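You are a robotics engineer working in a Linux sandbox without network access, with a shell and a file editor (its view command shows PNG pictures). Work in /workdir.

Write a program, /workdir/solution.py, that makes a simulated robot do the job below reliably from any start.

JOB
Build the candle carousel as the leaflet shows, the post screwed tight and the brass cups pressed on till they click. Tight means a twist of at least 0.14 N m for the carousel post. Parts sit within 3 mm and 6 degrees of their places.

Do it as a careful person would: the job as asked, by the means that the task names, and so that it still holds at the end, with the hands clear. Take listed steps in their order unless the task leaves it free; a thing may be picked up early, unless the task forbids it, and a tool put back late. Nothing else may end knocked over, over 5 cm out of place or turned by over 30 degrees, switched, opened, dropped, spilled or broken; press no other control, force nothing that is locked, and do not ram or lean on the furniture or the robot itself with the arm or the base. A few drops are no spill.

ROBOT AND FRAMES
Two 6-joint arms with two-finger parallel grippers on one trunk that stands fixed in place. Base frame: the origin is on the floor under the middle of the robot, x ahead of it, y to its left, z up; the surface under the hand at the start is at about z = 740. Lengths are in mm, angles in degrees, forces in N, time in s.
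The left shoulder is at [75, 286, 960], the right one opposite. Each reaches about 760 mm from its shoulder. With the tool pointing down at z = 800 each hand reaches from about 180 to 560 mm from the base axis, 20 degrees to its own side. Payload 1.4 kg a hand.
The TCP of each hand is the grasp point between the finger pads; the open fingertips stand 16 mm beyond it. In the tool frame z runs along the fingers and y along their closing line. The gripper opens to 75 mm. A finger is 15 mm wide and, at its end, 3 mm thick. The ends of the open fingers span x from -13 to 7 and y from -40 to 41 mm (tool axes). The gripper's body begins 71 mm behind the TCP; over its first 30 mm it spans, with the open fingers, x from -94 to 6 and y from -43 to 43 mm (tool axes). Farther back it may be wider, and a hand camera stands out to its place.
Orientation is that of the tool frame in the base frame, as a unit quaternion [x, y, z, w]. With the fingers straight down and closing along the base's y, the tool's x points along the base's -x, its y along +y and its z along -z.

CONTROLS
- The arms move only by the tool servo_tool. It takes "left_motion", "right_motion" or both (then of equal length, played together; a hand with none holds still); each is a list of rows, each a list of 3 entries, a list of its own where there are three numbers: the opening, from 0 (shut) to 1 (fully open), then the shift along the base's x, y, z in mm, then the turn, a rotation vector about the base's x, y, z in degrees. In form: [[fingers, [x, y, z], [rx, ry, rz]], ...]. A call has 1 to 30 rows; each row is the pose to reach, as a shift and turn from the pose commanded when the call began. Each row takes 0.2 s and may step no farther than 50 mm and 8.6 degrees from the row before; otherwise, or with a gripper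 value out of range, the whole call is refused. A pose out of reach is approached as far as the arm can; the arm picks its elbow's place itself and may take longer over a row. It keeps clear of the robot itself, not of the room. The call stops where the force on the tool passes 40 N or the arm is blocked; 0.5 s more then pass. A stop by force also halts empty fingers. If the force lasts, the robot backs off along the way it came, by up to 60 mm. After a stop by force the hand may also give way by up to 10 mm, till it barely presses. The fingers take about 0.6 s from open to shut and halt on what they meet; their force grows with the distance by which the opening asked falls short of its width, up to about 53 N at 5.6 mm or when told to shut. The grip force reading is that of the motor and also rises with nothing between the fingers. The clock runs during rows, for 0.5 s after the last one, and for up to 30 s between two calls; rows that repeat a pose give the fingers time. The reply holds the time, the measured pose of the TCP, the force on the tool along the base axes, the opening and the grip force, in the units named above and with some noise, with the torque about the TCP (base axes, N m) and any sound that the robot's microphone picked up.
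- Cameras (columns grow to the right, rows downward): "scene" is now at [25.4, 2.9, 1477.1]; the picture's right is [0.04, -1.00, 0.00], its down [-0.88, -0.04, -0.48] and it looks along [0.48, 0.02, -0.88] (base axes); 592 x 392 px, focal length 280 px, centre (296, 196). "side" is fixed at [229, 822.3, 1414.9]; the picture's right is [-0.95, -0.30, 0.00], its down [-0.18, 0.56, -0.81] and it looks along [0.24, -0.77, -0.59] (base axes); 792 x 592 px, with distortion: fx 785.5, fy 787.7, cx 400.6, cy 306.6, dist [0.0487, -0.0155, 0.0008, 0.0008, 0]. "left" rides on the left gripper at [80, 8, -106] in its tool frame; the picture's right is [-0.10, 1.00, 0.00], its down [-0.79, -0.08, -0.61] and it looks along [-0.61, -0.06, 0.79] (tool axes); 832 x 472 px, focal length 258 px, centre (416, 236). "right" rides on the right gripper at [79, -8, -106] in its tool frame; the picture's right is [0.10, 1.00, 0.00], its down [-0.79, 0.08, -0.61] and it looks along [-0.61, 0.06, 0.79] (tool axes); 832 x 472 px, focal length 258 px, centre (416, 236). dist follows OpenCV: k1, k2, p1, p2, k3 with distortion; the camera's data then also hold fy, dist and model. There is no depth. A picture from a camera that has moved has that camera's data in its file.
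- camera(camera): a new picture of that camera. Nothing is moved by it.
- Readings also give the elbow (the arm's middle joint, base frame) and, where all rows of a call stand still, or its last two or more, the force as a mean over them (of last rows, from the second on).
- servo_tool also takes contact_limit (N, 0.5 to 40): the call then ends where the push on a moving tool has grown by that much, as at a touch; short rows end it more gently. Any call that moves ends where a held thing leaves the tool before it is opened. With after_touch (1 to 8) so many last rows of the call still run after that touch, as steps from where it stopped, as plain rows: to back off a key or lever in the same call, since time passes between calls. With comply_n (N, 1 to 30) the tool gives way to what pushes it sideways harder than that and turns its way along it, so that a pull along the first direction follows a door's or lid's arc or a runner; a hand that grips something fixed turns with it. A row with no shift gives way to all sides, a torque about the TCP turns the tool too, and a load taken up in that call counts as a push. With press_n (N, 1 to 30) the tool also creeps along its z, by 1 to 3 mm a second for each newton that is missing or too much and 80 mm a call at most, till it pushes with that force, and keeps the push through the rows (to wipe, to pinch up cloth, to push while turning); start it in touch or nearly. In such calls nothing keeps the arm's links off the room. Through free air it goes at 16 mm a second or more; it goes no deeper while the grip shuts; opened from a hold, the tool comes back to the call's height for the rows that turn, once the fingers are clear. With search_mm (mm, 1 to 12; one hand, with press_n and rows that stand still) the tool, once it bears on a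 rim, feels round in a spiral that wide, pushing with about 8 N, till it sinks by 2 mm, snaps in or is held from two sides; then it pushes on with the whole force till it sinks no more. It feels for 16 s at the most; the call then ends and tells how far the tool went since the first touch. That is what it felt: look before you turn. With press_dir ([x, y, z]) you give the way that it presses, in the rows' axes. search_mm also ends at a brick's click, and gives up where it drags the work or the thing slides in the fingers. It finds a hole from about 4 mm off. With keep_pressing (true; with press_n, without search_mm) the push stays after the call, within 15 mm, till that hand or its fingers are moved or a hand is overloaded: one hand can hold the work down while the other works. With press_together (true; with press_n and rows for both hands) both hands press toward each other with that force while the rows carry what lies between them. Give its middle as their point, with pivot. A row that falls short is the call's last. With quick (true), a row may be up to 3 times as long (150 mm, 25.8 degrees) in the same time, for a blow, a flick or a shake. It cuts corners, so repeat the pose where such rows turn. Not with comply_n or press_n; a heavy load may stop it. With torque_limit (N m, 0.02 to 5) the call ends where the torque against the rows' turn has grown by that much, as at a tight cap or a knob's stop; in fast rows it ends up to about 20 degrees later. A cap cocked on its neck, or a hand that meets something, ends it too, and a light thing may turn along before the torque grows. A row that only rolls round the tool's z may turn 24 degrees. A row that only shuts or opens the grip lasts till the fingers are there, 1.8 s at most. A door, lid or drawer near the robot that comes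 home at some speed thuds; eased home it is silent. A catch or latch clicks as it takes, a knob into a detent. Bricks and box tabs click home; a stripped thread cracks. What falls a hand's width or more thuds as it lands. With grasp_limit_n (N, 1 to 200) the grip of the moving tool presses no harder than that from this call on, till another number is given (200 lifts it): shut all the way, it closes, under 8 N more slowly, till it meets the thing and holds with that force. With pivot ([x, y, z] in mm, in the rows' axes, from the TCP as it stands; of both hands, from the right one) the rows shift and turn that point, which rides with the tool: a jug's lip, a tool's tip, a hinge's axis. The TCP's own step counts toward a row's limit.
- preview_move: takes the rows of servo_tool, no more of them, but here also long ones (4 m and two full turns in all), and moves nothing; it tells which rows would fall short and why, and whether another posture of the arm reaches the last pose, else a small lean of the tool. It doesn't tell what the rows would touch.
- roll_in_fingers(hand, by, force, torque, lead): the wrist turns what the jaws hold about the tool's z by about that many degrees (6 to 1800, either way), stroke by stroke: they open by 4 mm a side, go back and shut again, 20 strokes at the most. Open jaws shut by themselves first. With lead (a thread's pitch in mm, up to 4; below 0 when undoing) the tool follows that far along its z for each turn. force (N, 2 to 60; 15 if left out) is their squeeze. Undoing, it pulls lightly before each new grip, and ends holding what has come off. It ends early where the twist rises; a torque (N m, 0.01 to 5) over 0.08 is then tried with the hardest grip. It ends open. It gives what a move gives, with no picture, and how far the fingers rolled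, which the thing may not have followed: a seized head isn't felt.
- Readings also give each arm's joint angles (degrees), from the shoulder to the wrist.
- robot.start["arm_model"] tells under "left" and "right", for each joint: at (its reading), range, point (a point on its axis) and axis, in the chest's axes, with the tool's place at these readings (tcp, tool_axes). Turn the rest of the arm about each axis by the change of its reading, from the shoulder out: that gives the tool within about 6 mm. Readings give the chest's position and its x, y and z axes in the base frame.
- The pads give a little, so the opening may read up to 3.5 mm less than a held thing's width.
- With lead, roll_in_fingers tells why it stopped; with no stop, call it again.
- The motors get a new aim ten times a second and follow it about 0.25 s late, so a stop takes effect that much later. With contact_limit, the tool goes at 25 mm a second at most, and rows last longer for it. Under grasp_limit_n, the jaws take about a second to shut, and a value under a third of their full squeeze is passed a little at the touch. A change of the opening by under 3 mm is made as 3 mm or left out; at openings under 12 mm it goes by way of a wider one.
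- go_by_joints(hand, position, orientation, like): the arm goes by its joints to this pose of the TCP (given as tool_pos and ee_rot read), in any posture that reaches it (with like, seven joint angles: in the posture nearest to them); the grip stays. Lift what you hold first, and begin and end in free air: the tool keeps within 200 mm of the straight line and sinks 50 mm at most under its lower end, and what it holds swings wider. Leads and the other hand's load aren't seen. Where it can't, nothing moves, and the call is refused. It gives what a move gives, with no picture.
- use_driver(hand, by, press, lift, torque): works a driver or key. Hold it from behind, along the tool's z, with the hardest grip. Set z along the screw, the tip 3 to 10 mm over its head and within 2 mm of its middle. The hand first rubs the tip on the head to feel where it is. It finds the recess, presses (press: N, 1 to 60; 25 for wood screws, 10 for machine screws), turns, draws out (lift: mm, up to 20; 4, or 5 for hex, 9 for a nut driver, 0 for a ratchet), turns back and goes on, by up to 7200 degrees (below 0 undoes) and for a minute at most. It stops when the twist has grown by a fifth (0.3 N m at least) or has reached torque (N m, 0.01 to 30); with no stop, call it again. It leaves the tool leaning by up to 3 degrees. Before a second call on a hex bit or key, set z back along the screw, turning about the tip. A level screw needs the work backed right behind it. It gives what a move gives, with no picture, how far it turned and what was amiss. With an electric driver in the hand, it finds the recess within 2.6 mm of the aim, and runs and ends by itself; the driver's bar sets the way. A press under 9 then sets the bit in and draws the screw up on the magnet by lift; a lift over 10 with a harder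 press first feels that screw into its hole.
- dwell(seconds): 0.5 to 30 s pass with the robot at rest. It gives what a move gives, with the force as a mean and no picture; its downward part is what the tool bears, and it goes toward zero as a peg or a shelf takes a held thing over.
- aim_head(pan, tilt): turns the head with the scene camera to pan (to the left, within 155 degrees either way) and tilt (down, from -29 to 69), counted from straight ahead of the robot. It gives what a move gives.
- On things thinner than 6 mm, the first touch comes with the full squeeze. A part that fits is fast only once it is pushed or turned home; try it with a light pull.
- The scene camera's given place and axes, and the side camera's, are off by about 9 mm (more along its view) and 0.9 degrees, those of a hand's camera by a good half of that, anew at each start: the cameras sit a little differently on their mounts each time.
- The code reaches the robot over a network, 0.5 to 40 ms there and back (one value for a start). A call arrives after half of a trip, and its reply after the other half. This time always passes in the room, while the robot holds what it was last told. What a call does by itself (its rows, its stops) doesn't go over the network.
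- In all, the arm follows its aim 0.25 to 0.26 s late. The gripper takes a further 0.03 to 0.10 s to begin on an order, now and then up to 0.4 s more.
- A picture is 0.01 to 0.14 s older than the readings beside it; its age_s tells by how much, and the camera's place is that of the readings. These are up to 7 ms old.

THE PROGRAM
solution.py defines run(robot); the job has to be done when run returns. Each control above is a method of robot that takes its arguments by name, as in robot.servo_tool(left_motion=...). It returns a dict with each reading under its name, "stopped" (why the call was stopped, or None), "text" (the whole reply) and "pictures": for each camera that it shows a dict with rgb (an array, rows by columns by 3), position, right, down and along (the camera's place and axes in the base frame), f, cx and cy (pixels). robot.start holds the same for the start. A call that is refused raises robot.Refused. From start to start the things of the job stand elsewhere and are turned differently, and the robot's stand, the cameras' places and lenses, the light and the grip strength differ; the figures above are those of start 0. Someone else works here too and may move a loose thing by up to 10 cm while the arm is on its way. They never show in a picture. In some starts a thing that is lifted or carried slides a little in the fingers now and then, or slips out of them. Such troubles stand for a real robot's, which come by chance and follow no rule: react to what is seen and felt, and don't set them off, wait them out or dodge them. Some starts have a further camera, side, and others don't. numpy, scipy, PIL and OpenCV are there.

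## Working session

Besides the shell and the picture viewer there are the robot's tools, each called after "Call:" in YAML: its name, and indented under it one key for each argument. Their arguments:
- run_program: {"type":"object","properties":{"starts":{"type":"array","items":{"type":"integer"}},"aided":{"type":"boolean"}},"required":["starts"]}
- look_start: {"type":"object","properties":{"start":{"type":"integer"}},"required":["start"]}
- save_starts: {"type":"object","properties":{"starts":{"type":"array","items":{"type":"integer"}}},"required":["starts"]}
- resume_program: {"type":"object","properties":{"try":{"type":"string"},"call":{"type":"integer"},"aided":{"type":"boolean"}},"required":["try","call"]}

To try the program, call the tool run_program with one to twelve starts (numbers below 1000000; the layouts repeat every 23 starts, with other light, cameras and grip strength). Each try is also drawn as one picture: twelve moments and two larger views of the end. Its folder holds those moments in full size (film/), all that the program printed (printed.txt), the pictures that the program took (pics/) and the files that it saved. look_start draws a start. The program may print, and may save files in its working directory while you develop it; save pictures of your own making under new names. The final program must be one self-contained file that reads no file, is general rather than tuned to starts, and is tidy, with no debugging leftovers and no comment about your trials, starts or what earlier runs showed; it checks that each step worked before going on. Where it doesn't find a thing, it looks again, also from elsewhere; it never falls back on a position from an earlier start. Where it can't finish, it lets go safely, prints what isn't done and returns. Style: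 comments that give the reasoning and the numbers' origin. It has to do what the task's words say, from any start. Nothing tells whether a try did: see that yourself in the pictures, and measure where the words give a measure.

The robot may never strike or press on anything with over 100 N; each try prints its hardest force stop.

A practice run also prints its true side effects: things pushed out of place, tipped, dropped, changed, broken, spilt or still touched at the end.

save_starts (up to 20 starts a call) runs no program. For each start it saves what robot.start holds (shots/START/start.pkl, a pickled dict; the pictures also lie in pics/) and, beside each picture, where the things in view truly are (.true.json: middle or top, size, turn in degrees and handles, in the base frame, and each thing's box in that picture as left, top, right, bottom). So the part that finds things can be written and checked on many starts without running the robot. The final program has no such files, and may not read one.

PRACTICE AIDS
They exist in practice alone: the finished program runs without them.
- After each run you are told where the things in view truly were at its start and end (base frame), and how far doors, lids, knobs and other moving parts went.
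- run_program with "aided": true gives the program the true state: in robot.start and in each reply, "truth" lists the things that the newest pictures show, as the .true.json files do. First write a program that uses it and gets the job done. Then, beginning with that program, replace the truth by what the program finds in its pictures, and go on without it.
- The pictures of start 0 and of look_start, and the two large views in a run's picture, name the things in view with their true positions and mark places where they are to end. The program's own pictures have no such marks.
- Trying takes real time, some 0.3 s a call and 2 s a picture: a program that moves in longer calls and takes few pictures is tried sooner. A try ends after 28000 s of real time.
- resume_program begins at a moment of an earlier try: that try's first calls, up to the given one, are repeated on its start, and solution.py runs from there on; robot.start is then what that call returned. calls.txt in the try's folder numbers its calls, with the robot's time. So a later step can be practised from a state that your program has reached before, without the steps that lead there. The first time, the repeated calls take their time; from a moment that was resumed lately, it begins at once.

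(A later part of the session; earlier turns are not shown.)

Call:
run_program:
  starts: [9,10,11,12,13,14,16]

```text
start 9: the program ran to its end; ended at 83 s after 50 calls; force stops 0; side effects: none; picture: runs/034_start9/film.png
truly, at the start (base frame, mm): carousel base middle [435.0, -3.0, 757.0], turned -89.0 degrees; red taper candle middle [469.0, -164.0, 785.0], turned -86.0 degrees; wax fir tree middle [311.0, -331.0, 768.0], turned 72.0 degrees; red taper candle middle [472.0, -209.0, 785.0], turned -86.0 degrees; wax fir tree middle [275.0, -111.0, 768.0], turned -59.0 degrees; red taper candle middle [476.0, -254.0, 785.0], turned -86.0 degrees; wax fir tree middle [369.0, -203.0, 768.0], turned -91.0 degrees; red taper candle middle [479.0, -299.0, 785.0], turned -86.0 degrees; wax fir tree middle [573.0, -258.0, 768.0], turned -88.0 degrees; rotor hub middle [434.0, 159.0, 755.0], turned -85.0 degrees; rotor vane middle [442.0, 362.0, 750.0], turned -17.0 degrees; rotor vane middle [278.0, 86.0, 750.0], turned -96.0 degrees; rotor vane middle [606.0, 42.0, 750.0], turned 91.0 degrees; rotor vane middle [267.0, 309.0, 750.0], turned 108.0 degrees; rotor vane middle [299.0, 216.0, 750.0], turned 4.0 degrees; rotor vane middle [641.0, 271.0, 750.0], turned -95.0 degrees
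truly, at the end (base frame, mm): carousel base middle [435.0, -3.0, 757.0], turned -89.0 degrees; red taper candle middle [469.0, -164.0, 785.0], turned -86.0 degrees; wax fir tree middle [311.0, -331.0, 768.0], turned 72.0 degrees; red taper candle middle [472.0, -209.0, 785.0], turned -86.0 degrees; wax fir tree middle [275.0, -111.0, 768.0], turned -59.0 degrees; red taper candle middle [476.0, -254.0, 785.0], turned -86.0 degrees; wax fir tree middle [369.0, -203.0, 768.0], turned -91.0 degrees; red taper candle middle [479.0, -299.0, 785.0], turned -86.0 degrees; wax fir tree middle [573.0, -258.0, 768.0], turned -88.0 degrees; rotor hub middle [434.0, 159.0, 755.0], turned -85.0 degrees; rotor vane middle [442.0, 362.0, 750.0], turned -17.0 degrees; rotor vane middle [278.0, 86.0, 750.0], turned -96.0 degrees; rotor vane middle [606.0, 42.0, 750.0], turned 91.0 degrees; rotor vane middle [267.0, 309.0, 750.0], turned 108.0 degrees; rotor vane middle [299.0, 216.0, 750.0], turned 4.0 degrees; rotor vane middle [641.0, 271.0, 750.0], turned -95.0 degrees
stopped [0, 0, 0, 0, 0, 0]

start 10: the program ran to its end; ended at 81 s after 50 calls; force stops 0; side effects: none; picture: runs/034_start10/film.png
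truly, at the start (base frame, mm): carousel base middle [450.0, 95.0, 757.0], turned -90.0 degrees; red taper candle middle [587.0, -118.0, 785.0], turned -95.0 degrees; wax fir tree middle [303.0, -164.0, 768.0], turned 60.0 degrees; red taper candle middle [583.0, -163.0, 785.0], turned -95.0 degrees; wax fir tree middle [274.0, 185.0, 768.0], turned 54.0 degrees; red taper candle middle [579.0, -207.0, 785.0], turned -95.0 degrees; wax fir tree middle [593.0, -50.0, 768.0], turned -60.0 degrees; red taper candle middle [575.0, -252.0, 785.0], turned -95.0 degrees; wax fir tree middle [398.0, -238.0, 768.0], turned 153.0 degrees; rotor hub middle [289.0, 298.0, 755.0], turned -179.0 degrees; rotor vane middle [355.0, 425.0, 750.0], turned 131.0 degrees; rotor vane middle [619.0, 175.0, 750.0], turned -99.0 degrees; rotor vane middle [664.0, 410.0, 750.0], turned 149.0 degrees; rotor vane middle [299.0, 39.0, 750.0], turned -70.0 degrees; rotor vane middle [452.0, 286.0, 747.0], turned -13.0 degrees; rotor vane middle [546.0, 278.0, 764.0], turned -90.0 degrees
truly, at the end (base frame, mm): carousel base middle [450.0, 95.0, 757.0], turned -90.0 degrees; red taper candle middle [587.0, -118.0, 785.0], turned -95.0 degrees; wax fir tree middle [303.0, -164.0, 768.0], turned 60.0 degrees; red taper candle middle [583.0, -163.0, 785.0], turned -95.0 degrees; wax fir tree middle [274.0, 185.0, 768.0], turned 54.0 degrees; red taper candle middle [579.0, -207.0, 785.0], turned -95.0 degrees; wax fir tree middle [593.0, -50.0, 768.0], turned -60.0 degrees; wax fir tree middle [398.0, -238.0, 768.0], turned 153.0 degrees; rotor hub middle [289.0, 298.0, 755.0], turned -179.0 degrees; rotor vane middle [355.0, 425.0, 750.0], turned 131.0 degrees; rotor vane middle [619.0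, 175.0, 750.0], turned -99.0 degrees; rotor vane middle [664.0, 410.0, 750.0], turned 149.0 degrees; rotor vane middle [299.0, 39.0, 750.0], turned -70.0 degrees; rotor vane middle [452.0, 286.0, 747.0], turned -13.0 degrees; rotor vane middle [546.0, 278.0, 764.0], turned -90.0 degrees; carousel post middle [594.0, 93.0, 810.0], turned -100.0 degrees
stopped [0, 0, 0, 0, 0, 0]

start 11: the program ran to its end; ended at 87 s after 50 calls; force stops 0; side effects: none; picture: runs/034_start11/film.png
truly, at the start (base frame, mm): carousel base middle [500.0, -55.0, 757.0], turned -90.0 degrees; red taper candle middle [521.0, -263.0, 785.0], turned -99.0 degrees; wax fir tree middle [654.0, 2.0, 768.0], turned 20.0 degrees; red taper candle middle [514.0, -308.0, 785.0], turned -99.0 degrees; wax fir tree middle [474.0, -191.0, 768.0], turned -39.0 degrees; red taper candle middle [508.0, -352.0, 785.0], turned -99.0 degrees; wax fir tree middle [349.0, -136.0, 768.0], turned -54.0 degrees; red taper candle middle [501.0, -397.0, 785.0], turned -99.0 degrees; wax fir tree middle [388.0, -249.0, 768.0], turned -140.0 degrees; rotor hub middle [378.0, 235.0, 755.0], turned 19.0 degrees; rotor vane middle [336.0, 70.0, 750.0], turned -10.0 degrees; rotor vane middle [492.0, 270.0, 750.0], turned -12.0 degrees; rotor vane middle [677.0, 321.0, 750.0], turned 51.0 degrees; rotor vane middle [484.0, 128.0, 764.0], turned -90.0 degrees; rotor vane middle [634.0, 116.0, 750.0], turned 7.0 degrees; rotor vane middle [328.0, -38.0, 750.0], turned -77.0 degrees
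truly, at the end (base frame, mm): carousel base middle [500.0, -55.0, 757.0], turned -90.0 degrees; red taper candle middle [521.0, -263.0, 785.0], turned -99.0 degrees; wax fir tree middle [654.0, 2.0, 768.0], turned 20.0 degrees; red taper candle middle [514.0, -308.0, 785.0], turned -99.0 degrees; wax fir tree middle [474.0, -191.0, 768.0], turned -39.0 degrees; red taper candle middle [508.0, -352.0, 785.0], turned -99.0 degrees; wax fir tree middle [349.0, -136.0, 768.0], turned -54.0 degrees; red taper candle middle [501.0, -397.0, 785.0], turned -99.0 degrees; wax fir tree middle [388.0, -249.0, 768.0], turned -140.0 degrees; rotor hub middle [378.0, 235.0, 755.0], turned 19.0 degrees; rotor vane middle [336.0, 70.0, 750.0], turned -10.0 degrees; rotor vane middle [492.0, 270.0, 750.0], turned -12.0 degrees; rotor vane middle [677.0, 321.0, 750.0], turned 51.0 degrees; rotor vane middle [484.0, 128.0, 764.0], turned -90.0 degrees; rotor vane middle [634.0, 116.0, 750.0], turned 7.0 degrees; rotor vane middle [328.0, -38.0, 750.0], turned -77.0 degrees
stopped [0, 0, 0, 0, 0, 0]

start 12: the program ran to its end; ended at 82 s after 50 calls; force stops 0; side effects: none; picture: runs/034_start12/film.png
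truly, at the start (base frame, mm): carousel base middle [451.0, 151.0, 757.0], turned -90.0 degrees; red taper candle middle [520.0, -44.0, 785.0], turned -91.0 degrees; wax fir tree middle [355.0, -105.0, 768.0], turned -17.0 degrees; red taper candle middle [518.0, -89.0, 785.0], turned -91.0 degrees; wax fir tree middle [299.0, -191.0, 768.0], turned 126.0 degrees; red taper candle middle [517.0, -134.0, 785.0], turned -91.0 degrees; wax fir tree middle [448.0, -92.0, 768.0], turned -100.0 degrees; red taper candle middle [516.0, -179.0, 785.0], turned -91.0 degrees; wax fir tree middle [456.0, -160.0, 768.0], turned -89.0 degrees; rotor hub middle [611.0, 260.0, 755.0], turned -23.0 degrees; rotor vane middle [448.0, 432.0, 764.0], turned 93.0 degrees; rotor vane middle [319.0, 280.0, 750.0], turned -179.0 degrees; rotor vane middle [633.0, 460.0, 750.0], turned 100.0 degrees; rotor vane middle [328.0, 476.0, 750.0], turned 160.0 degrees; rotor vane middle [510.0, 317.0, 764.0], turned -87.0 degrees; rotor vane middle [527.0, 456.0, 750.0], turned 169.0 degrees
truly, at the end (base frame, mm): carousel base middle [451.0, 151.0, 757.0], turned -90.0 degrees; red taper candle middle [520.0, -44.0, 785.0], turned -91.0 degrees; wax fir tree middle [355.0, -105.0, 768.0], turned -17.0 degrees; red taper candle middle [518.0, -89.0, 785.0], turned -91.0 degrees; wax fir tree middle [299.0, -191.0, 768.0], turned 126.0 degrees; red taper candle middle [517.0, -134.0, 785.0], turned -91.0 degrees; wax fir tree middle [448.0, -92.0, 768.0], turned -100.0 degrees; red taper candle middle [516.0, -179.0, 785.0], turned -91.0 degrees; wax fir tree middle [456.0, -160.0, 768.0], turned -89.0 degrees; rotor hub middle [611.0, 260.0, 755.0], turned -23.0 degrees; rotor vane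 middle [448.0, 432.0, 764.0], turned 93.0 degrees; rotor vane middle [319.0, 280.0, 750.0], turned -179.0 degrees; rotor vane middle [633.0, 460.0, 750.0], turned 100.0 degrees; rotor vane middle [328.0, 476.0, 750.0], turned 160.0 degrees; rotor vane middle [510.0, 317.0, 764.0], turned -87.0 degrees; rotor vane middle [527.0, 456.0, 750.0], turned 169.0 degrees
stopped [0, 0, 0, 0, 0, 0]

start 13: the program ran to its end; ended at 80 s after 50 calls; force stops 0; side effects: none; picture: runs/034_start13/film.png
truly, at the start (base frame, mm): carousel base middle [450.0, -105.0, 757.0], turned -90.0 degrees; red taper candle middle [560.0, -305.0, 785.0], turned -90.0 degrees; wax fir tree middle [290.0, -139.0, 768.0], turned 147.0 degrees; red taper candle middle [560.0, -350.0, 785.0], turned -90.0 degrees; wax fir tree middle [652.0, -401.0, 768.0], turned -53.0 degrees; red taper candle middle [560.0, -395.0, 785.0], turned -90.0 degrees; wax fir tree middle [507.0, -335.0, 768.0], turned -90.0 degrees; red taper candle middle [561.0, -440.0, 785.0], turned -90.0 degrees; wax fir tree middle [405.0, -423.0, 768.0], turned 137.0 degrees; rotor hub middle [278.0, -64.0, 755.0], turned -70.0 degrees; rotor vane middle [455.0, 204.0, 764.0], turned 90.0 degrees; rotor vane middle [511.0, 204.0, 764.0], turned 90.0 degrees; rotor vane middle [567.0, 204.0, 764.0], turned 90.0 degrees; rotor vane middle [556.0, 42.0, 750.0], turned 147.0 degrees; rotor vane middle [355.0, 44.0, 750.0], turned -170.0 degrees; rotor vane middle [635.0, 241.0, 750.0], turned 69.0 degrees
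truly, at the end (base frame, mm): carousel base middle [450.0, -105.0, 757.0], turned -90.0 degrees; red taper candle middle [560.0, -305.0, 785.0], turned -90.0 degrees; wax fir tree middle [290.0, -139.0, 768.0], turned 147.0 degrees; red taper candle middle [560.0, -350.0, 785.0], turned -90.0 degrees; wax fir tree middle [652.0, -401.0, 768.0], turned -53.0 degrees; red taper candle middle [560.0, -395.0, 785.0], turned -90.0 degrees; wax fir tree middle [507.0, -335.0, 768.0], turned -90.0 degrees; red taper candle middle [561.0, -440.0, 785.0], turned -90.0 degrees; wax fir tree middle [405.0, -423.0, 768.0], turned 137.0 degrees; rotor hub middle [278.0, -64.0, 755.0], turned -70.0 degrees; rotor vane middle [455.0, 204.0, 764.0], turned 90.0 degrees; rotor vane middle [511.0, 204.0, 764.0], turned 90.0 degrees; rotor vane middle [567.0, 204.0, 764.0], turned 90.0 degrees; rotor vane middle [556.0, 42.0, 750.0], turned 147.0 degrees; rotor vane middle [355.0, 44.0, 750.0], turned -170.0 degrees; rotor vane middle [635.0, 241.0, 750.0], turned 69.0 degrees
stopped [0, 0, 0, 0, 0, 0]

start 14: the program ran to its end; ended at 83 s after 50 calls; force stops 0; side effects: none; picture: runs/034_start14/film.png
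truly, at the start (base frame, mm): carousel base middle [443.0, 47.0, 757.0], turned -89.0 degrees; red taper candle middle [565.0, -156.0, 785.0], turned -93.0 degrees; wax fir tree middle [404.0, 192.0, 768.0], turned -3.0 degrees; red taper candle middle [563.0, -201.0, 785.0], turned -93.0 degrees; wax fir tree middle [642.0, -126.0, 768.0], turned 159.0 degrees; red taper candle middle [561.0, -246.0, 785.0], turned -93.0 degrees; wax fir tree middle [389.0, -133.0, 768.0], turned 36.0 degrees; red taper candle middle [559.0, -291.0, 785.0], turned -93.0 degrees; wax fir tree middle [325.0, -196.0, 768.0], turned 9.0 degrees; rotor hub middle [340.0, 210.0, 755.0], turned -90.0 degrees; rotor vane middle [289.0, 96.0, 750.0], turned 76.0 degrees; rotor vane middle [460.0, 369.0, 750.0], turned 171.0 degrees; rotor vane middle [629.0, 334.0, 750.0], turned -67.0 degrees; rotor vane middle [558.0, 194.0, 750.0], turned -156.0 degrees; rotor vane middle [465.0, 241.0, 764.0], turned -96.0 degrees; rotor vane middle [313.0, 306.0, 750.0], turned -157.0 degrees
truly, at the end (base frame, mm): carousel base middle [443.0, 47.0, 757.0], turned -89.0 degrees; red taper candle middle [565.0, -156.0, 785.0], turned -93.0 degrees; wax fir tree middle [404.0, 192.0, 768.0], turned -3.0 degrees; red taper candle middle [563.0, -201.0, 785.0], turned -93.0 degrees; wax fir tree middle [642.0, -126.0, 768.0], turned 159.0 degrees; red taper candle middle [561.0, -246.0, 785.0], turned -93.0 degrees; wax fir tree middle [389.0, -133.0, 768.0], turned 36.0 degrees; red taper candle middle [559.0, -291.0, 785.0], turned -93.0 degrees; wax fir tree middle [325.0, -196.0, 768.0], turned 9.0 degrees; rotor hub middle [340.0, 210.0, 755.0], turned -90.0 degrees; rotor vane middle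 [289.0, 96.0, 750.0], turned 76.0 degrees; rotor vane middle [460.0, 369.0, 750.0], turned 171.0 degrees; rotor vane middle [629.0, 334.0, 750.0], turned -67.0 degrees; rotor vane middle [558.0, 194.0, 750.0], turned -156.0 degrees; rotor vane middle [465.0, 241.0, 764.0], turned -96.0 degrees; rotor vane middle [313.0, 306.0, 750.0], turned -157.0 degrees
stopped [0, 0, 0, 0, 0, 0]

start 16: the program ran to its end; ended at 84 s after 50 calls; force stops 0; side effects: none; picture: runs/034_start16/film.png
truly, at the start (base frame, mm): carousel base middle [450.0, -105.0, 757.0], turned -90.0 degrees; red taper candle middle [536.0, -285.0, 785.0], turned -95.0 degrees; wax fir tree middle [248.0, -248.0, 768.0], turned -3.0 degrees; red taper candle middle [532.0, -329.0, 785.0], turned -95.0 degrees; wax fir tree middle [261.0, -135.0, 768.0], turned 0.0 degrees; red taper candle middle [528.0, -374.0, 785.0], turned -95.0 degrees; wax fir tree middle [462.0, -366.0, 768.0], turned -173.0 degrees; red taper candle middle [524.0, -419.0, 785.0], turned -95.0 degrees; wax fir tree middle [413.0, -261.0, 768.0], turned 133.0 degrees; rotor hub middle [450.0, 69.0, 755.0], turned -80.0 degrees; rotor vane middle [590.0, -50.0, 750.0], turned 102.0 degrees; rotor vane middle [559.0, 226.0, 764.0], turned 91.0 degrees; rotor vane middle [615.0, 227.0, 764.0], turned 91.0 degrees; rotor vane middle [287.0, 45.0, 750.0], turned -29.0 degrees; rotor vane middle [358.0, 207.0, 750.0], turned -4.0 degrees; rotor vane middle [621.0, 67.0, 750.0], turned -97.0 degrees
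truly, at the end (base frame, mm): carousel base middle [450.0, -105.0, 757.0], turned -90.0 degrees; red taper candle middle [536.0, -285.0, 785.0], turned -95.0 degrees; wax fir tree middle [248.0, -248.0, 768.0], turned -3.0 degrees; red taper candle middle [532.0, -329.0, 785.0], turned -95.0 degrees; wax fir tree middle [261.0, -135.0, 768.0], turned 0.0 degrees; red taper candle middle [528.0, -374.0, 785.0], turned -95.0 degrees; wax fir tree middle [462.0, -366.0, 768.0], turned -173.0 degrees; red taper candle middle [524.0, -419.0, 785.0], turned -95.0 degrees; wax fir tree middle [413.0, -261.0, 768.0], turned 133.0 degrees; rotor hub middle [450.0, 69.0, 755.0], turned -80.0 degrees; rotor vane middle [590.0, -50.0, 750.0], turned 102.0 degrees; rotor vane middle [559.0, 226.0, 764.0], turned 91.0 degrees; rotor vane middle [615.0, 227.0, 764.0], turned 91.0 degrees; rotor vane middle [287.0, 45.0, 750.0], turned -29.0 degrees; rotor vane middle [358.0, 207.0, 750.0], turned -4.0 degrees; rotor vane middle [621.0, 67.0, 750.0], turned -97.0 degrees
stopped [0, 0, 0, 0, 0, 0]
```

```bash
cd /workdir; ls; wc -l src/*.py; cat build.py; cat dev.py; cat solution.py
```

```text
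__pycache__
build.py
cap.txt
col.py
cs.py
cz.py
dev.py
dz.py
dz2.py
dz3.py
ed.py
exp1.py
exp2.py
exp3.py
exp4.py
exp5.py
f3.py
f4.py
f5.py
f6.py
f7.py
fing.py
fit0.py
fit1.py
fit2.py
fm.py
fr.py
geo.py
geo1.py
geo2.py
geo3.py
geo4.py
geo5.py
geo6.py
hv.py
hy.py
hy2.py
jl.py
k1.py
k2.py
kin0.py
lg.py
lg2.py
main.py
mon.txt
nr.py
o1.txt
o2.txt
o5.py
off.py
pf.py
pics
pr.py
rec.py
resume.txt
rp.py
runs
see.py
shots
solution.py
src
start0
stop.txt
stub.py
sv.py
t.py
t2.py
t3.py
tg.py
tr.sh
trk.py
truth.py
v
vp.py
vw.py
   103 src/a_frames.py
   149 src/b_shapes.py
   257 src/c_vision.py
   246 src/d_arm.py
   109 src/e_calibrate.py
   157 src/f_parts.py
   156 src/g_world.py
   247 src/h_plan.py
   221 src/i_bench.py
   219 src/j_handle.py
   240 src/k_job.py
  2104 total
import glob,sys
src=''.join(open(f).read() for f in sorted(glob.glob('/workdir/src/*.py')))
open('/workdir/main.py','w').write(src)
"development only: recording, checkpoints, overlays"
import pickle,os,sys,time,numpy as np,cv2,main
np.set_printoptions(precision=1,suppress=True,linewidth=190)
class Rec:
    def __init__(s,robot,n=0): s.r=robot; s.start=robot.start; s.Refused=robot.Refused; s.n=n; s.log=[]; s.shots=[]; s.marks={}
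    def __getattr__(s,name):
        if name.startswith('_'): raise AttributeError(name)
        def call(**k):
            r=getattr(s.r,name)(**k); s.n+=1; s.log.append((s.n,name,k,{a:b for a,b in r.items() if a!='pictures'})); return r
        return call
R=None
def install(robot,n=0):
    global R; R=Rec(robot,n); look=main.Arm.look; init=main.Fit.__init__
    def look2(a):
        s=look(a); s.rec=dict(n=R.n,arm=a.name,eye=s.eye,tool=s.tool,width=s.width,f=s.f,centre=s.centre,fits=[],tag=sys._getframe(1).f_code.co_name); R.shots.append(s.rec); return s
    def init2(f,shots,shape,prior,*a,**k):
        init(f,shots,shape,prior,*a,**k)
        if len(shots)==1 and hasattr(shots[0],'rec') and shots[0].rec['tag']!='pictures':
            name=[n for n,v in vars(main).items() if isinstance(v,main.Shape) and v.pieces is getattr(shape,'first',shape).pieces and v.mouths is getattr(shape,'first',shape).mouths]; shots[0].rec['fits'].append(dict(shape=name[0] if name else '?',pose=f.pose,prior=prior,share=f.share,count=f.count,doubt=f.doubt))
    main.Arm.look=look2; main.Fit.__init__=init2; return R
class P(pickle.Pickler):
    def persistent_id(s,o):
        if isinstance(o,Rec): return ('robot',)
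        if R and o is R.Refused: return ('none',)
        if isinstance(o,main.Kind): return ('kind',o.name)
        if isinstance(o,main.Shape): return ('shape',[n for n,v in vars(main).items() if v is o][0])
        if isinstance(o,main.Shot): return ('none',)
class U(pickle.Unpickler):
    def persistent_load(s,p): return R if p[0]=='robot' else main.KINDS[p[1]] if p[0]=='kind' else getattr(main,p[1]) if p[0]=='shape' else None
def mark(job,label=''):
    for a in job.arms: a.reply={k:v for k,v in a.reply.items() if k!='pictures'}
    with open(f'ck_{R.n}.pkl','wb') as f: P(f).dump(job)
    R.marks[R.n]=label
def load(path):
    j=U(open(path,'rb')).load(); j.__dict__.setdefault('last',None); j.__dict__.setdefault('fallen',set()); j.refused=R.Refused if R else None
    for p in j.parts:
        if len(p.failures)!=2*len(main.GRASPS[p.kind.name]): p.failures=np.zeros(2*len(main.GRASPS[p.kind.name]))
    return j
def save(): pickle.dump(dict(log=R.log,shots=R.shots,marks=R.marks),open('dev.pkl','wb'))
def begin(robot,cls):
    "a fresh job, or the checkpoint named in /workdir/resume.txt if this is a resumed try"
    if robot.start.get('clock',0)>0 or 'left_tool_pos' not in robot.start:
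        def off(line):
            d,n=line.split(); j=load(f'/workdir/runs/{d}/ck_{n}.pkl'); S=robot.start
            if 'left_tool_pos' in S: return sum(main.norm(a.reading[:3,3]-S[a.name+'_tool_pos']) for a in j.arms)
            return min(main.norm((a.reading@a.given_mount)[:3,3]-S['pictures'][a.name]['position']) for a in j.arms if a.name in S['pictures'])
        d,n=min(open('/workdir/resume.txt').read().strip().split('\n'),key=off).split()
        install(robot,int(n)); job=load(f'/workdir/runs/{d}/ck_{n}.pkl'); job.__class__=cls; print('resumed',d,n); return job,True
    return cls(install(robot)),False
def trace(*a):
    with open('trace.txt','a') as f: print(*a,file=f)
class Stop(Exception): pass
class J(main.Builder):
  def miss(s,leg):
    m=super().miss(leg); t='%.1f,%.1f,%.1f'%tuple(m[:3]); s.tr.append(t+"'"*(sys._getframe(1).f_code.co_name=='observe')); return m
  def slide_in(s,*a):
    s.tr.append('['); r=super().slide_in(*a); s.tr.append(']'); return r
  def next_kind(s):
    n=super().next_kind()
    if os.path.exists('/workdir/only.txt'):
      held=[a.load.kind.name for a in s.arms if a.load]; n=next(iter(held+[k for k in open('/workdir/only.txt').read().split() if len(s.built(k))<main.KINDS[k].count]),None)
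    return n
  def press(s,leg,*a):
    n=R.n; r=super().press(leg,*a); s.tr+=['P%d%s%d'%(R.n-n,' ' if r else '! ',leg.arm.force[2])]*(R.n>n); return r
  def check(s,shot,part):
    p=part.pose
    try: return super().check(shot,part)
    finally: f=shot.rec['fits'][-1]; s.tr.append('chk %s %.2f%s'%(main.gap(f['pose'],f['prior'])[2:5],f['share'],'' if part.seat else ' LOOSE'))
  def turn_rotor(s,a):
    h=s.built('hub')[0]; p=h.pose; r=super().turn_rotor(a); s.tr.append('turn %d %s got %.0f'%(a,r,main.gap(h.pose,p)[5])); return r
  def retreat(s):
    if not getattr(s,'skip',0): super().retreat()
  def look_again(s,r):
    if r>int(open('/workdir/cap.txt').read()): mark(s); raise Stop
    if not s.__dict__.pop('skip',0): super().look_again(r)
  def take(s,leg):
    try: super().take(leg)
    finally: s.tr.append('w%.1f'%leg.arm.width)
  def step(s):
    mark(s)
    if os.path.exists('/workdir/stop.txt'): raise Stop
    s.tr=[]; s.t0=time.time(); n=R.n
    try: super().step()
    except Exception as t: s.tr.append('TROUBLE %s'%t); raise
    finally: trace(n,*s.tr)
  def carry(s,leg):
    s.tr+=[leg.part.kind.name,leg.arm.name[0],leg.choice%len(main.GRASPS[leg.part.kind.name]),'%s%.1f %.0fs'%('=' if leg.seat else '>',leg.cost,time.time()-s.t0)]; super().carry(leg)
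  def screw(s,post):
    b=s.base; super().screw(post); s.tr+=['screw',main.gap(s.base,b)[[0,1,5]]]
  def take_stock(s,shots):
    super().take_stock(shots); trace(R.n,'stock',s.base[:2,3],*['%s%d'%(n[:2],len(s.loose(n))) for n in main.KINDS],[(p.kind.name,round(main.tilt(p.pose))) for p in s.parts if p.kind.round and main.tilt(p.pose)>10])
def go(robot,until=None):
    import traceback
    job,resumed=begin(robot,J)
    try:
        job.skip=resumed; job.build(); mark(job); job.stand_back(); print('built',[len(job.built(k)) for k in main.KINDS])
    except Stop: print('stopped',[len(job.built(k)) for k in main.KINDS])
    except Exception: print(traceback.format_exc()[-700:])
    finally: save()
import sys; sys.path.insert(0,'/workdir')
import dev
def run(robot): dev.go(robot)
```

```bash
cd /workdir; cat src/a_frames.py src/b_shapes.py src/c_vision.py
```

```text
"""Builds the candle carousel in the leaflet's order: post, trees, cups, candles, hub, vanes.

The motors' readings miss the true hand by degrees, so everything rests on the hand cameras:
the arms are first calibrated on the carousel's base, every part is found by fitting its shape
to pictures, and each part is steered onto its seat with both of them in one picture.
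Lengths are in mm, angles in degrees, and a pose is a 4 x 4 matrix.
"""
import copy
import itertools
from functools import cached_property

import cv2
import numpy as np
from scipy import ndimage
from scipy.optimize import least_squares
from scipy.spatial import ConvexHull, cKDTree
from scipy.spatial.transform import Rotation


class Trouble(Exception):
    """One attempt at a step went wrong; the caller may look again and retry."""


# ---------------------------------------------------------------------------------------------
# Poses
# ---------------------------------------------------------------------------------------------

X, Y, Z = np.eye(3)
TABLE = 740.0


def norm(v):
    return np.linalg.norm(v, axis=-1)


def unit(v):
    return v / np.maximum(norm(v), 1e-9)[..., None]


def wrap(angle, period=360.0):
    return (angle + period / 2) % period - period / 2


def ramp(x, zero, one):
    return np.clip((x - zero) / (one - zero), 0, 1)


def shift(v):
    pose = np.eye(4)
    pose[:3, 3] = v
    return pose


def turn(rotvec, about=(0, 0, 0)):
    pose = np.eye(4)
    pose[:3, :3] = cv2.Rodrigues(np.radians(np.asarray(rotvec, float)))[0]
    pose[:3, 3] = about - pose[:3, :3] @ about
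    return pose


def twist(step, about):
    """A turn by step[3:] about a point, then a shift by step[:3]."""
    return shift(step[:3]) @ turn(step[3:], about)


def inv(pose):
    return np.linalg.inv(pose)


def apply(pose, points):
    return np.asarray(points, float) @ pose[:3, :3].T + pose[:3, 3]


def rotvec(pose):
    return Rotation.from_matrix(pose[..., :3, :3]).as_rotvec(degrees=True)


def gap(to, start, point=(0, 0, 0)):
    """The twist from one pose to another, about a point given in the body's own frame."""
    return np.r_[apply(to, point) - apply(start, point), rotvec(to @ inv(start))]


def heading(v):
    return np.degrees(np.arctan2(v[1], v[0]))


def angle_between(a, b):
    return np.degrees(np.arctan2(norm(np.cross(a, b)), np.dot(a, b)))


def tilt(pose):
    return angle_between(pose[:3, 2], Z)


def swing(a, b):
    """The shortest rotation vector that takes direction a to direction b."""
    return unit(np.cross(a, b)) * angle_between(a, b)


def tool_pose(position, yaw=0.0, pitch=0.0, roll=0.0):
    """Fingers down, the camera looking along yaw; pitch leans the fingertips that way."""
    return (shift(position) @ turn(yaw * Z) @ turn(roll * X) @ turn(-pitch * Y)
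            @ np.diag([-1.0, 1, -1, 1]))


# ---------------------------------------------------------------------------------------------
# Shapes. All sizes were measured in close pictures. A round part's origin is the middle of its
# underside, with z along its axis.
# ---------------------------------------------------------------------------------------------

def circle(radius, height, count=32, centre=(0, 0)):
    a = np.radians(np.arange(count) * 360 / count)
    return np.c_[centre[0] + radius * np.cos(a), centre[1] + radius * np.sin(a),
                 np.full(count, float(height))]


def lathe(*profile, count=32, centre=(0, 0)):
    """A convex turned piece, from (radius, height) pairs."""
    return np.vstack([circle(r, z, count, centre) for r, z in profile])


def box(xs, ys, zs):
    return np.array(list(itertools.product(xs, ys, zs)), float)


def polar(radius, angle):
    return radius * np.array([np.cos(np.radians(angle)), np.sin(np.radians(angle))])


class Shape:
    """A union of convex pieces in one colour, perhaps with dark holes that open upwards.

    A `tip` is a thin piece in another colour: it is not looked for, but it is in the way.
    """

    def __init__(self, colour, pieces, mouths=None, tip=np.zeros((0, 3))):
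        self.colour, self.pieces, self.mouths, self.tip = colour, pieces, mouths, tip
        self.corners = np.vstack(pieces)
        self.middle = (self.corners.min(0) + self.corners.max(0)) / 2
        self.above, self.within = -np.inf, np.inf  # edges count above this z and within this x

    def sunk(self, depth, within=np.inf):
        """The same shape with its foot that deep in a hole, where no camera sees it."""
        shape = copy.copy(self)
        shape.above, shape.within = self.corners[:, 2].min() + depth, within
        return shape

    @cached_property
    def planes(self):
        return [np.unique(ConvexHull(piece).equations.round(4), axis=0) for piece in self.pieces]

    def distance(self, points):
        """From each point to the shape (a little short near corners); negative inside."""
        return np.min([(points @ p[:, :3].T + p[:, 3]).max(1) for p in self.planes], axis=0)

    def scatter(self, nearest, farthest, count):
        """Evenly spread points whose distance from the shape lies in a range."""
        points = np.random.default_rng(0).uniform(self.corners.min(0) - farthest,
                                                  self.corners.max(0) + farthest, (40000, 3))
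        distance = self.distance(points)
        points = points[(distance > nearest) & (distance < farthest)]
        chosen, apart = [], np.full(len(points), np.inf)
        for _ in range(count):
            chosen.append(points[apart.argmax()])
            apart = np.minimum(apart, norm(points - chosen[-1]))
        return np.array(chosen)

    @cached_property
    def core(self):
        return self.scatter(-99, -0.8, 60)

    @cached_property
    def halo(self):
        return self.scatter(4, 8, 80)

    @cached_property
    def skin(self):
        """Points about 4 mm apart on the surface, for checking clearance."""
        area = sum(ConvexHull(piece).area for piece in self.pieces)
        return np.vstack([self.tip, self.scatter(-1.5, 0.3, min(int(area / 16), 2500))])


class Group:
    """Shapes that move as one body: the first in its own frame, the others at poses on it."""

    def __init__(self, shape, others):
        self.middle, self.first, self.others = shape.middle, shape, others


def round_mouths(radius, height, centres, count=24):
    return (np.vstack([circle(radius, height, count, c) for c in centres]),
            np.vstack([circle(1, 0, count) for _ in centres]))


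def slot_mouths(x0, x1, y, height, poses):
    t, one = np.linspace(0.15, 0.85, 5), np.ones(5)
    points = np.vstack([np.c_[x0 + (x1 - x0) * t, s * y * one, height * one] for s in (-1, 1)]
                       + [np.c_[x * one, y * (2 * t - 1), height * one] for x in (x0, x1)])
    outward = np.repeat([-Y, Y, -X, X], 5, axis=0)
    return (np.vstack([apply(pose, points) for pose in poses]),
            np.vstack([outward @ pose[:3, :3].T for pose in poses]))


def bevelled(xs, ys, zs, bevel=0.6):
    inner = [np.add(span, (bevel, -bevel)) for span in (xs, ys, zs)]
    return np.vstack([box(xs, *inner[1:]), box(inner[0], ys, inner[2]), box(*inner[:2], zs)])


def fingers(width):
    """Both fingers in the tool frame. A station is z, near x, far x and thickness."""
    stations = [(16, 6.5, -3.9, 2.8), (12, 5.6, -7.9, 3.4), (0, 6.8, -18.2, 5.4),
                (-12, 6.8, -25.4, 7.8), (-30, 6.8, -33.3, 15.4), (-55, 6.8, -52, 25.8)]
    pieces = []
    for side in (-1, 1):
        rings = [np.array([[near, 0, z], [far, 0, z], [near, t, z], [far, min(t, 3 + t / 5), z]])
                 * [1, side, 1] + side * width / 2 * Y for z, near, far, t in stations]
        pieces += [np.vstack(rings[a:b]) for a, b in ((0, 3), (2, 4), (3, 5), (4, 6))]
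    return Shape("dark", pieces)


def gripper(width):
    """All of the hand that its own camera sees: fingers, their sliders and the body."""
    slider = width / 2 + 28
    return Shape("dark", fingers(width).pieces + [box((-70, 8), (-slider, slider), (-72, -55)),
                                                  box((-94, 10), (-50, 50), (-125, -62))])


HOLES = [polar(54, 45 + 90 * k) for k in range(4)]
PINS = [polar(78, 90 * k) for k in range(4)]
BASE = Shape("brown", [lathe((98, 0), (100, 2.2), (100, 17), (97, 20), count=96)],
             round_mouths(8.4, 19, HOLES))
PIN = Shape("brass", [lathe((3.9, 0), (3.9, 4), (3.1, 6.1), count=16)])
POST = Shape("beech", [lathe((13, 0), (14, 1), (14, 31), (9, 39)), lathe((9, 39), (7.9, 113.5)),
                       lathe((7.9, 113.5), (10.9, 120.5), (10.9, 123.5))],
             tip=lathe((6, 125), (3, 131), (3, 138), (3, 145), count=4))
TREE = Shape("green", [lathe((7, 0), (8, 1), (8, 8.5)),
                       lathe((14.3, 8.5), (14.3, 15.7), (9.3, 25.7)),
                       lathe((11.7, 25.7), (11.7, 30.6), (5.9, 38.1)),
                       lathe((8.1, 38.1), (8.1, 39.6), (0.8, 54.2))])
CUP = Shape("brass", [lathe((11.7, 0), (12.4, 0.7), (12.4, 2.6), (10.8, 9)),
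                      lathe((10.8, 9), (9.6, 20.7)), lathe((9.6, 20.7), (12.7, 23.4), (12.7, 24.4))])
CANDLE = Shape("red", [lathe((6.3, 0), (7, 0.7), (7, 59.5), (2.6, 69.5))],
               tip=lathe((1, 78), count=2))
SLOTS = [turn(60 * k * Z) for k in range(6)]
HUB = Shape("red", [lathe((16, 0), (28, 5), (28, 30.3), (27.3, 31), count=64)],
            slot_mouths(14.8, 24.15, 3.15, 29.9, SLOTS))
# A vane's origin is where the tenon leaves the bar; x runs out to the blade, the tenon along -z.
VANE = Shape("birch", [
    bevelled((-5.5, 34.3), (-5, 5), (0, 12)),
    np.vstack([box((-4.5, 4.5), (-3, 3), (1, -12)), box((-3.5, 3.5), (-2, 2), (-13,))]),
    apply(shift(6 * Z) @ turn(30 * X), np.vstack([
        box((x,), (-half, half), (-1.2, 1.2)) for x, half in ((28, 7), (85.6, 19), (94.5, 12))]))])


# ---------------------------------------------------------------------------------------------
# Pictures
# ---------------------------------------------------------------------------------------------

TABLE_RGB = np.float32([95, 122, 150])  # every picture is balanced so that the table has this


def sample(image, uv):
    uv = np.asarray(uv, np.float32)
    return cv2.remap(image, uv[..., 0], uv[..., 1], cv2.INTER_LINEAR,
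                     borderMode=cv2.BORDER_REPLICATE)


class Shot:
    """A hand camera's picture, with the true pose of the camera as far as it is known."""

    def __init__(self, picture, eye):
        self.raw, self.eye = picture["rgb"], eye
        self.f = picture["f"]
        self.centre = np.array([picture["cx"], picture["cy"]]) - 0.5
        self.hidden = np.zeros(self.raw.shape[:2], np.uint8)  # 1 where the gripper is
        self.maps = {}

    @cached_property
    def gain(self):
        some = self.raw[::4, ::4].reshape(-1, 3).astype(np.float32)
        blue = some[(some[:, 2] > 1.35 * some[:, 0]) & (some[:, 2] > 1.1 * some[:, 1])
                    & (some[:, 2] > 80)]
        return TABLE_RGB / np.median(blue, axis=0) if len(blue) > 300 else np.float32(1)

    @cached_property
    def logs(self):
        """log(R/G), log(G/B), which shade hardly changes, and the log of the brightness."""
        r, g, b = cv2.split(np.log(cv2.GaussianBlur(self.raw * self.gain, (0, 0), 0.6) + 4))
        return np.float16([r - g, g - b, np.maximum(np.maximum(r, g), b) - np.log(154)])

    def colour(self, name, uv=None):
        """How well each pixel, or each of the points uv, has a material's colour: 0 to 1."""
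        if name not in self.maps:  # kept as bytes, since a survey holds two dozen pictures
            self.maps[name] = np.uint8(255 * COLOURS[name](*np.float32(self.logs)) + 0.5)
        return (self.maps[name] if uv is None else sample(self.maps[name], uv)) / np.float32(255)

    def project(self, points):
        p = (np.asarray(points, float) - self.eye[:3, 3]) @ self.eye[:3, :3]
        return p[..., :2] / np.maximum(p[..., 2:], 1.0) * self.f + self.centre

    def sees(self, uv):
        rows, columns = self.hidden.shape
        inside = (uv > 3).all(-1) & (uv[..., 0] < columns - 4) & (uv[..., 1] < rows - 4)
        return inside & (sample(self.hidden, uv[None])[0] == 0)

    def flat(self, image, height, origin, size, cell):
        """The picture laid onto a level plane; the result's rows run along x."""
        grid = np.array([[0, cell, origin[0]], [cell, 0, origin[1]], [0, 0, height], [0, 0, 1]])
        lens = np.array([[self.f, 0, self.centre[0]], [0, self.f, self.centre[1]], [0, 0, 1]])
        to_picture = lens @ inv(self.eye)[:3] @ grid
        flat = cv2.warpPerspective(np.asarray(image, np.float32), to_picture, (size[1], size[0]),
                                   flags=cv2.INTER_LINEAR | cv2.WARP_INVERSE_MAP)
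        depth = (to_picture[2, 0] * np.arange(size[1]) + to_picture[2, 2]
                 + to_picture[2, 1] * np.arange(size[0])[:, None])
        flat[depth < 20] = 0
        return flat

    def hulls(self, shape, pose):
        return [cv2.convexHull(self.project(apply(pose, piece)).astype(np.float32))[:, 0]
                for piece in shape.pieces]

    def mask(self, shape, pose, grow=0):
        mask = np.zeros(self.hidden.shape, np.uint8)
        for hull in self.hulls(shape, pose):
            cv2.fillConvexPoly(mask, np.int32(np.clip(hull, -3000, 3000) * 8), 1, shift=3)
        return cv2.dilate(mask, np.ones((2 * grow + 1,) * 2, np.uint8)) if grow else mask


def hue(u, v):
    return np.degrees(np.arctan2(u, v))


# u = log(R/G), v = log(G/B), w = log brightness, as Shot.logs gives them. Typical (u, v), read
# off balanced pictures: table (-.25, -.21), base (.37, .28), post (.27, .40), vane (.11, .30),
# brass (.2, 1), red (1, 0), tree (-.6, .4), fingers and paper (0, 0).
COLOURS = {
    "table": lambda u, v, w: ramp(-u - v, 0.1, 0.3) * ramp(-v, 0.0, 0.1),
    "green": lambda u, v, w: ramp(np.minimum(-u, v + 0.1), 0.08, 0.25),
    "red": lambda u, v, w: ramp(u - 1.2 * np.maximum(v, 0), 0.28, 0.5),
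    "brown": lambda u, v, w: (ramp(u + v, 0.1, 0.35) * ramp(hue(u, v), 36, 44)
                              * ramp(hue(u, v), 85, 72)),
    "beech": lambda u, v, w: (ramp(u + v, 0.3, 0.48) * ramp(hue(u, v), 45, 39)
                              * ramp(hue(u, v), 20, 27) * ramp(v, 0.85, 0.65)),
    "birch": lambda u, v, w: (ramp(u + v, 0.12, 0.24) * ramp(hue(u, v), 38, 30)
                              * ramp(hue(u, v), -10, 5) * ramp(v, 0.7, 0.55)),
    "brass": lambda u, v, w: ramp(v - 0.8 * np.abs(u) + 0.18 * ramp(w, -0.5, -0.7), 0.25, 0.45),
    "dark": lambda u, v, w: ramp(w, -0.35, -0.7) * ramp(np.hypot(u, v), 0.26, 0.14),
    "shade": lambda u, v, w: ramp(w, 0.5, -3.0),
    # When edges are sought, some other colours count half: a tree is nearly black in the hand's
    # shadow, and the hub's glow reddens a vane.
    "green edge": lambda u, v, w: np.maximum(COLOURS["green"](u, v, w), ramp(w, -1.0, -1.7) / 2),
    "birch edge": lambda u, v, w: (COLOURS["birch"](u, v, w) + ramp(u + v, 0.12, 0.24)
                                   * ramp(hue(u, v), 68, 58) * ramp(hue(u, v), -10, 5)) / 2,
}
SHADE_CONTRAST = 5.6  # makes a hole of half the brightness count as a full change of colour


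def silhouette(shot, shape, pose, spacing=2.5):
    """Points on the outline of a union of convex pieces, and its outward normals there."""
    rings = []
    for piece in shape.pieces:
        uv = shot.project(apply(pose, piece))
        order = cv2.convexHull(uv.astype(np.float32), returnPoints=False)[:, 0]
        corners = uv[order]
        sides = np.roll(corners, -1, axis=0) - corners
        rings.append((piece[order], corners, unit(sides[:, ::-1] * [1, -1]), norm(sides)))
    points, normals = [], []
    for own, (piece, corners, outward, lengths) in enumerate(rings):
        ends = np.r_[0, np.cumsum(lengths)]
        along = np.arange(0.3, ends[-1], max(spacing, ends[-1] / 200))
        k = np.searchsorted(ends, along) - 1
        share = ((along - ends[k]) / lengths[k])[:, None]
        on = piece[k] * (1 - share) + np.roll(piece, -1, axis=0)[k] * share
        beside = shot.project(apply(pose, on)) + 0.8 * outward[k]
        free = np.ones(len(k), bool)
        for other, (_, corners2, outward2, _) in enumerate(rings):
            if other != own:
                free &= (beside @ outward2.T - (corners2 * outward2).sum(1)).max(1) > 0
        points.append(on[free])
        normals.append(outward[k][free])
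    return np.vstack(points), np.vstack(normals)


def mouth_edges(shot, shape, pose):
    """Points round the mouths of holes that face the camera, with normals out of the hole."""
    points, outward = shape.mouths
    world = apply(pose, points)
    facing = unit(shot.eye[:3, 3] - world) @ pose[:3, 2] > 0.25
    along = shot.project(apply(pose, points + 0.1 * np.cross(Z, outward))) - shot.project(world)
    return points[facing], unit(along[:, ::-1] * [-1, 1])[facing]


def seek(shot, uv, normals, colour, reach):
    """Along each normal, the place where a colour ends: offsets in pixels, and weights.

    The colour map only picks the edge. Its exact place is where the picture itself changes
    fastest, which does not depend on thresholds.
    """
    steps = np.arange(-reach - 3, reach + 3.1, 0.5)
    lines = uv[:, None] + steps[:, None] * normals[:, None]
    beside = 0.8 * normals[:, None, ::-1] * [1, -1]
    strips = [lines - beside, lines, lines + beside]
    rgb = np.mean([sample(shot.raw, strip) for strip in strips], axis=0) * shot.gain
    amount = np.mean([shot.colour(colour, strip) for strip in strips], axis=0)
    amount *= SHADE_CONTRAST if colour == "shade" else 1
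    change = norm(ndimage.gaussian_filter1d(rgb, 1.3, axis=1, order=1)) * 2
    fall = ndimage.correlate1d(amount, np.array([1, 1, 1, 1, .5, 0, -.5, -1, -1, -1, -1]) / 4.5,
                               axis=1)
    peak = (change >= np.roll(change, 1, 1)) & (change > np.roll(change, -1, 1))
    merit = (np.clip(fall, 0, 1) * change / (change + 12) * peak * (np.abs(steps) <= reach)
             * np.exp(-0.5 * (steps / reach) ** 2))
    k, rows = np.clip(merit.argmax(1), 1, len(steps) - 2), np.arange(len(uv))
    before, at, after = change[rows, k - 1], change[rows, k], change[rows, k + 1]
    offset = steps[k] + 0.25 * (before - after) / np.minimum(before - 2 * at + after, -1e-6)
    weight = ramp(fall[rows, k], 0.1, 0.4) * ramp(at, 2.5, 10) * (merit[rows, k] > 0)
    return np.where(weight > 0, offset, 0), weight


def find_edges(shot, shape, pose, reach, covered=None):
    """A shape's edges in a picture: (points on the shape, normals, pixels found, weights)."""
    if isinstance(shape, Group):
        covered = np.zeros(shot.hidden.shape, np.uint8) if covered is None else covered.copy()
        found = []
        for member, at in sorted(shape.others, key=lambda other: norm(
                apply(pose @ other[1], other[0].middle) - shot.eye[:3, 3])):
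            points, *rest = find_edges(shot, member, pose @ at, reach, covered)
            found.append((apply(at, points), *rest))
            covered |= shot.mask(member, pose @ at, 1)
        found.append(find_edges(shot, shape.first, pose, reach, covered))
        return [np.concatenate(column) for column in zip(*found)]
    edge = shape.colour + " edge"
    sets = [(*silhouette(shot, shape, pose), edge if edge in COLOURS else shape.colour)]
    if shape.mouths is not None:
        sets.append((*mouth_edges(shot, shape, pose), "shade"))
    found = [(np.zeros((0, 3)), np.zeros((0, 2)), np.zeros((0, 2)), np.zeros(0))]
    for points, normals, colour in sets:
        if not len(points):
            continue
        uv = shot.project(apply(pose, points))
        seen = shot.sees(uv) & (points[:, 2] > shape.above) & (points[:, 0] < shape.within)
        if covered is not None:
            seen &= sample(covered, uv[None])[0] == 0
        if seen.any():
            offset, weight = seek(shot, uv[seen], normals[seen], colour, reach)
            found.append((points[seen], normals[seen],
                          uv[seen] + offset[:, None] * normals[seen], weight))
    return [np.concatenate(column) for column in zip(*found)]


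def edge_equations(shot, pose, edges, about):
    """How far the edges miss (pixels), and how a twist of the shape about a point changes it."""
    points, normals, pixels, _ = edges
    world = apply(pose, points)
    p = (world - shot.eye[:3, 3]) @ shot.eye[:3, :3]
    slope = np.c_[normals, -(normals * p[:, :2]).sum(1) / p[:, 2]] * shot.f / p[:, 2:]
    slope = slope @ shot.eye[:3, :3].T
    miss = ((shot.project(world) - pixels) * normals).sum(1)
    return miss, np.c_[slope, np.radians(np.cross(world - about, slope))]


EDGE_NOISE = 0.7  # pixels; twice the scatter of one point, since neighbours err alike


class Fit:
    """A shape's pose in one or more pictures, found by pulling its edges onto theirs.

    `spread` tells how far the pose may be from `prior` (one sigma: three shifts of the shape's
    middle and three turns, along `axes`). `share` is the part of the edges in view that lie
    where they should, which tells whether the thing is there at all.
    """

    def __init__(self, shots, shape, prior, spread, reaches=(8, 5, 3, 2, 2), start=None,
                 axes=np.eye(3), covered=None):
        stiffness = np.kron(np.eye(2), axes[:3, :3]) / np.asarray(spread, float)
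        stiffness = stiffness @ stiffness.T
        covered = covered or [None] * len(shots)
        pose = prior if start is None else start
        for reach in reaches:
            self.edges = [find_edges(s, shape, pose, reach, c) for s, c in zip(shots, covered)]
            strength = np.concatenate([e[3] for e in self.edges])
            for width in (reach / 2, reach / 3, reach / 4):
                about = apply(pose, shape.middle)
                miss, slope = map(np.concatenate, zip(*(
                    edge_equations(s, pose, e, about) for s, e in zip(shots, self.edges))))
                weight = strength / (1 + (miss / width) ** 2) ** 2 / EDGE_NOISE ** 2
                self.information = slope.T * weight @ slope
                step = np.linalg.solve(
                    self.information + stiffness,
                    stiffness @ gap(prior, pose, shape.middle) - slope.T @ (weight * miss))
                pose = twist(step, about) @ pose
        self.pose = pose
        self.count = len(miss)
        self.share = ((np.abs(miss) < 1.1) & (strength > 0.2)).sum() / max(len(miss), 20)
        self.doubt = np.sqrt(np.diag(inv(self.information + stiffness)))


def best_turn(shots, shape, pose, period):
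    """The pose turned about its own axis so that its holes lie on the darkest places."""
    points, outward = shape.mouths

    def darkness(turned):
        total = 0.0
        for shot in shots:
            inner, outer = (shot.project(apply(turned, points + k * outward)) for k in (-2.5, 3))
            contrast = np.diff(shot.colour("shade", np.array([outer, inner])), axis=0)[0]
            total += np.clip(SHADE_CONTRAST * contrast, -1, 1) @ (shot.sees(inner) & shot.sees(outer))
        return total

    return max((pose @ turn(a * Z) for a in np.arange(-period / 2, period / 2, 2)), key=darkness)
```

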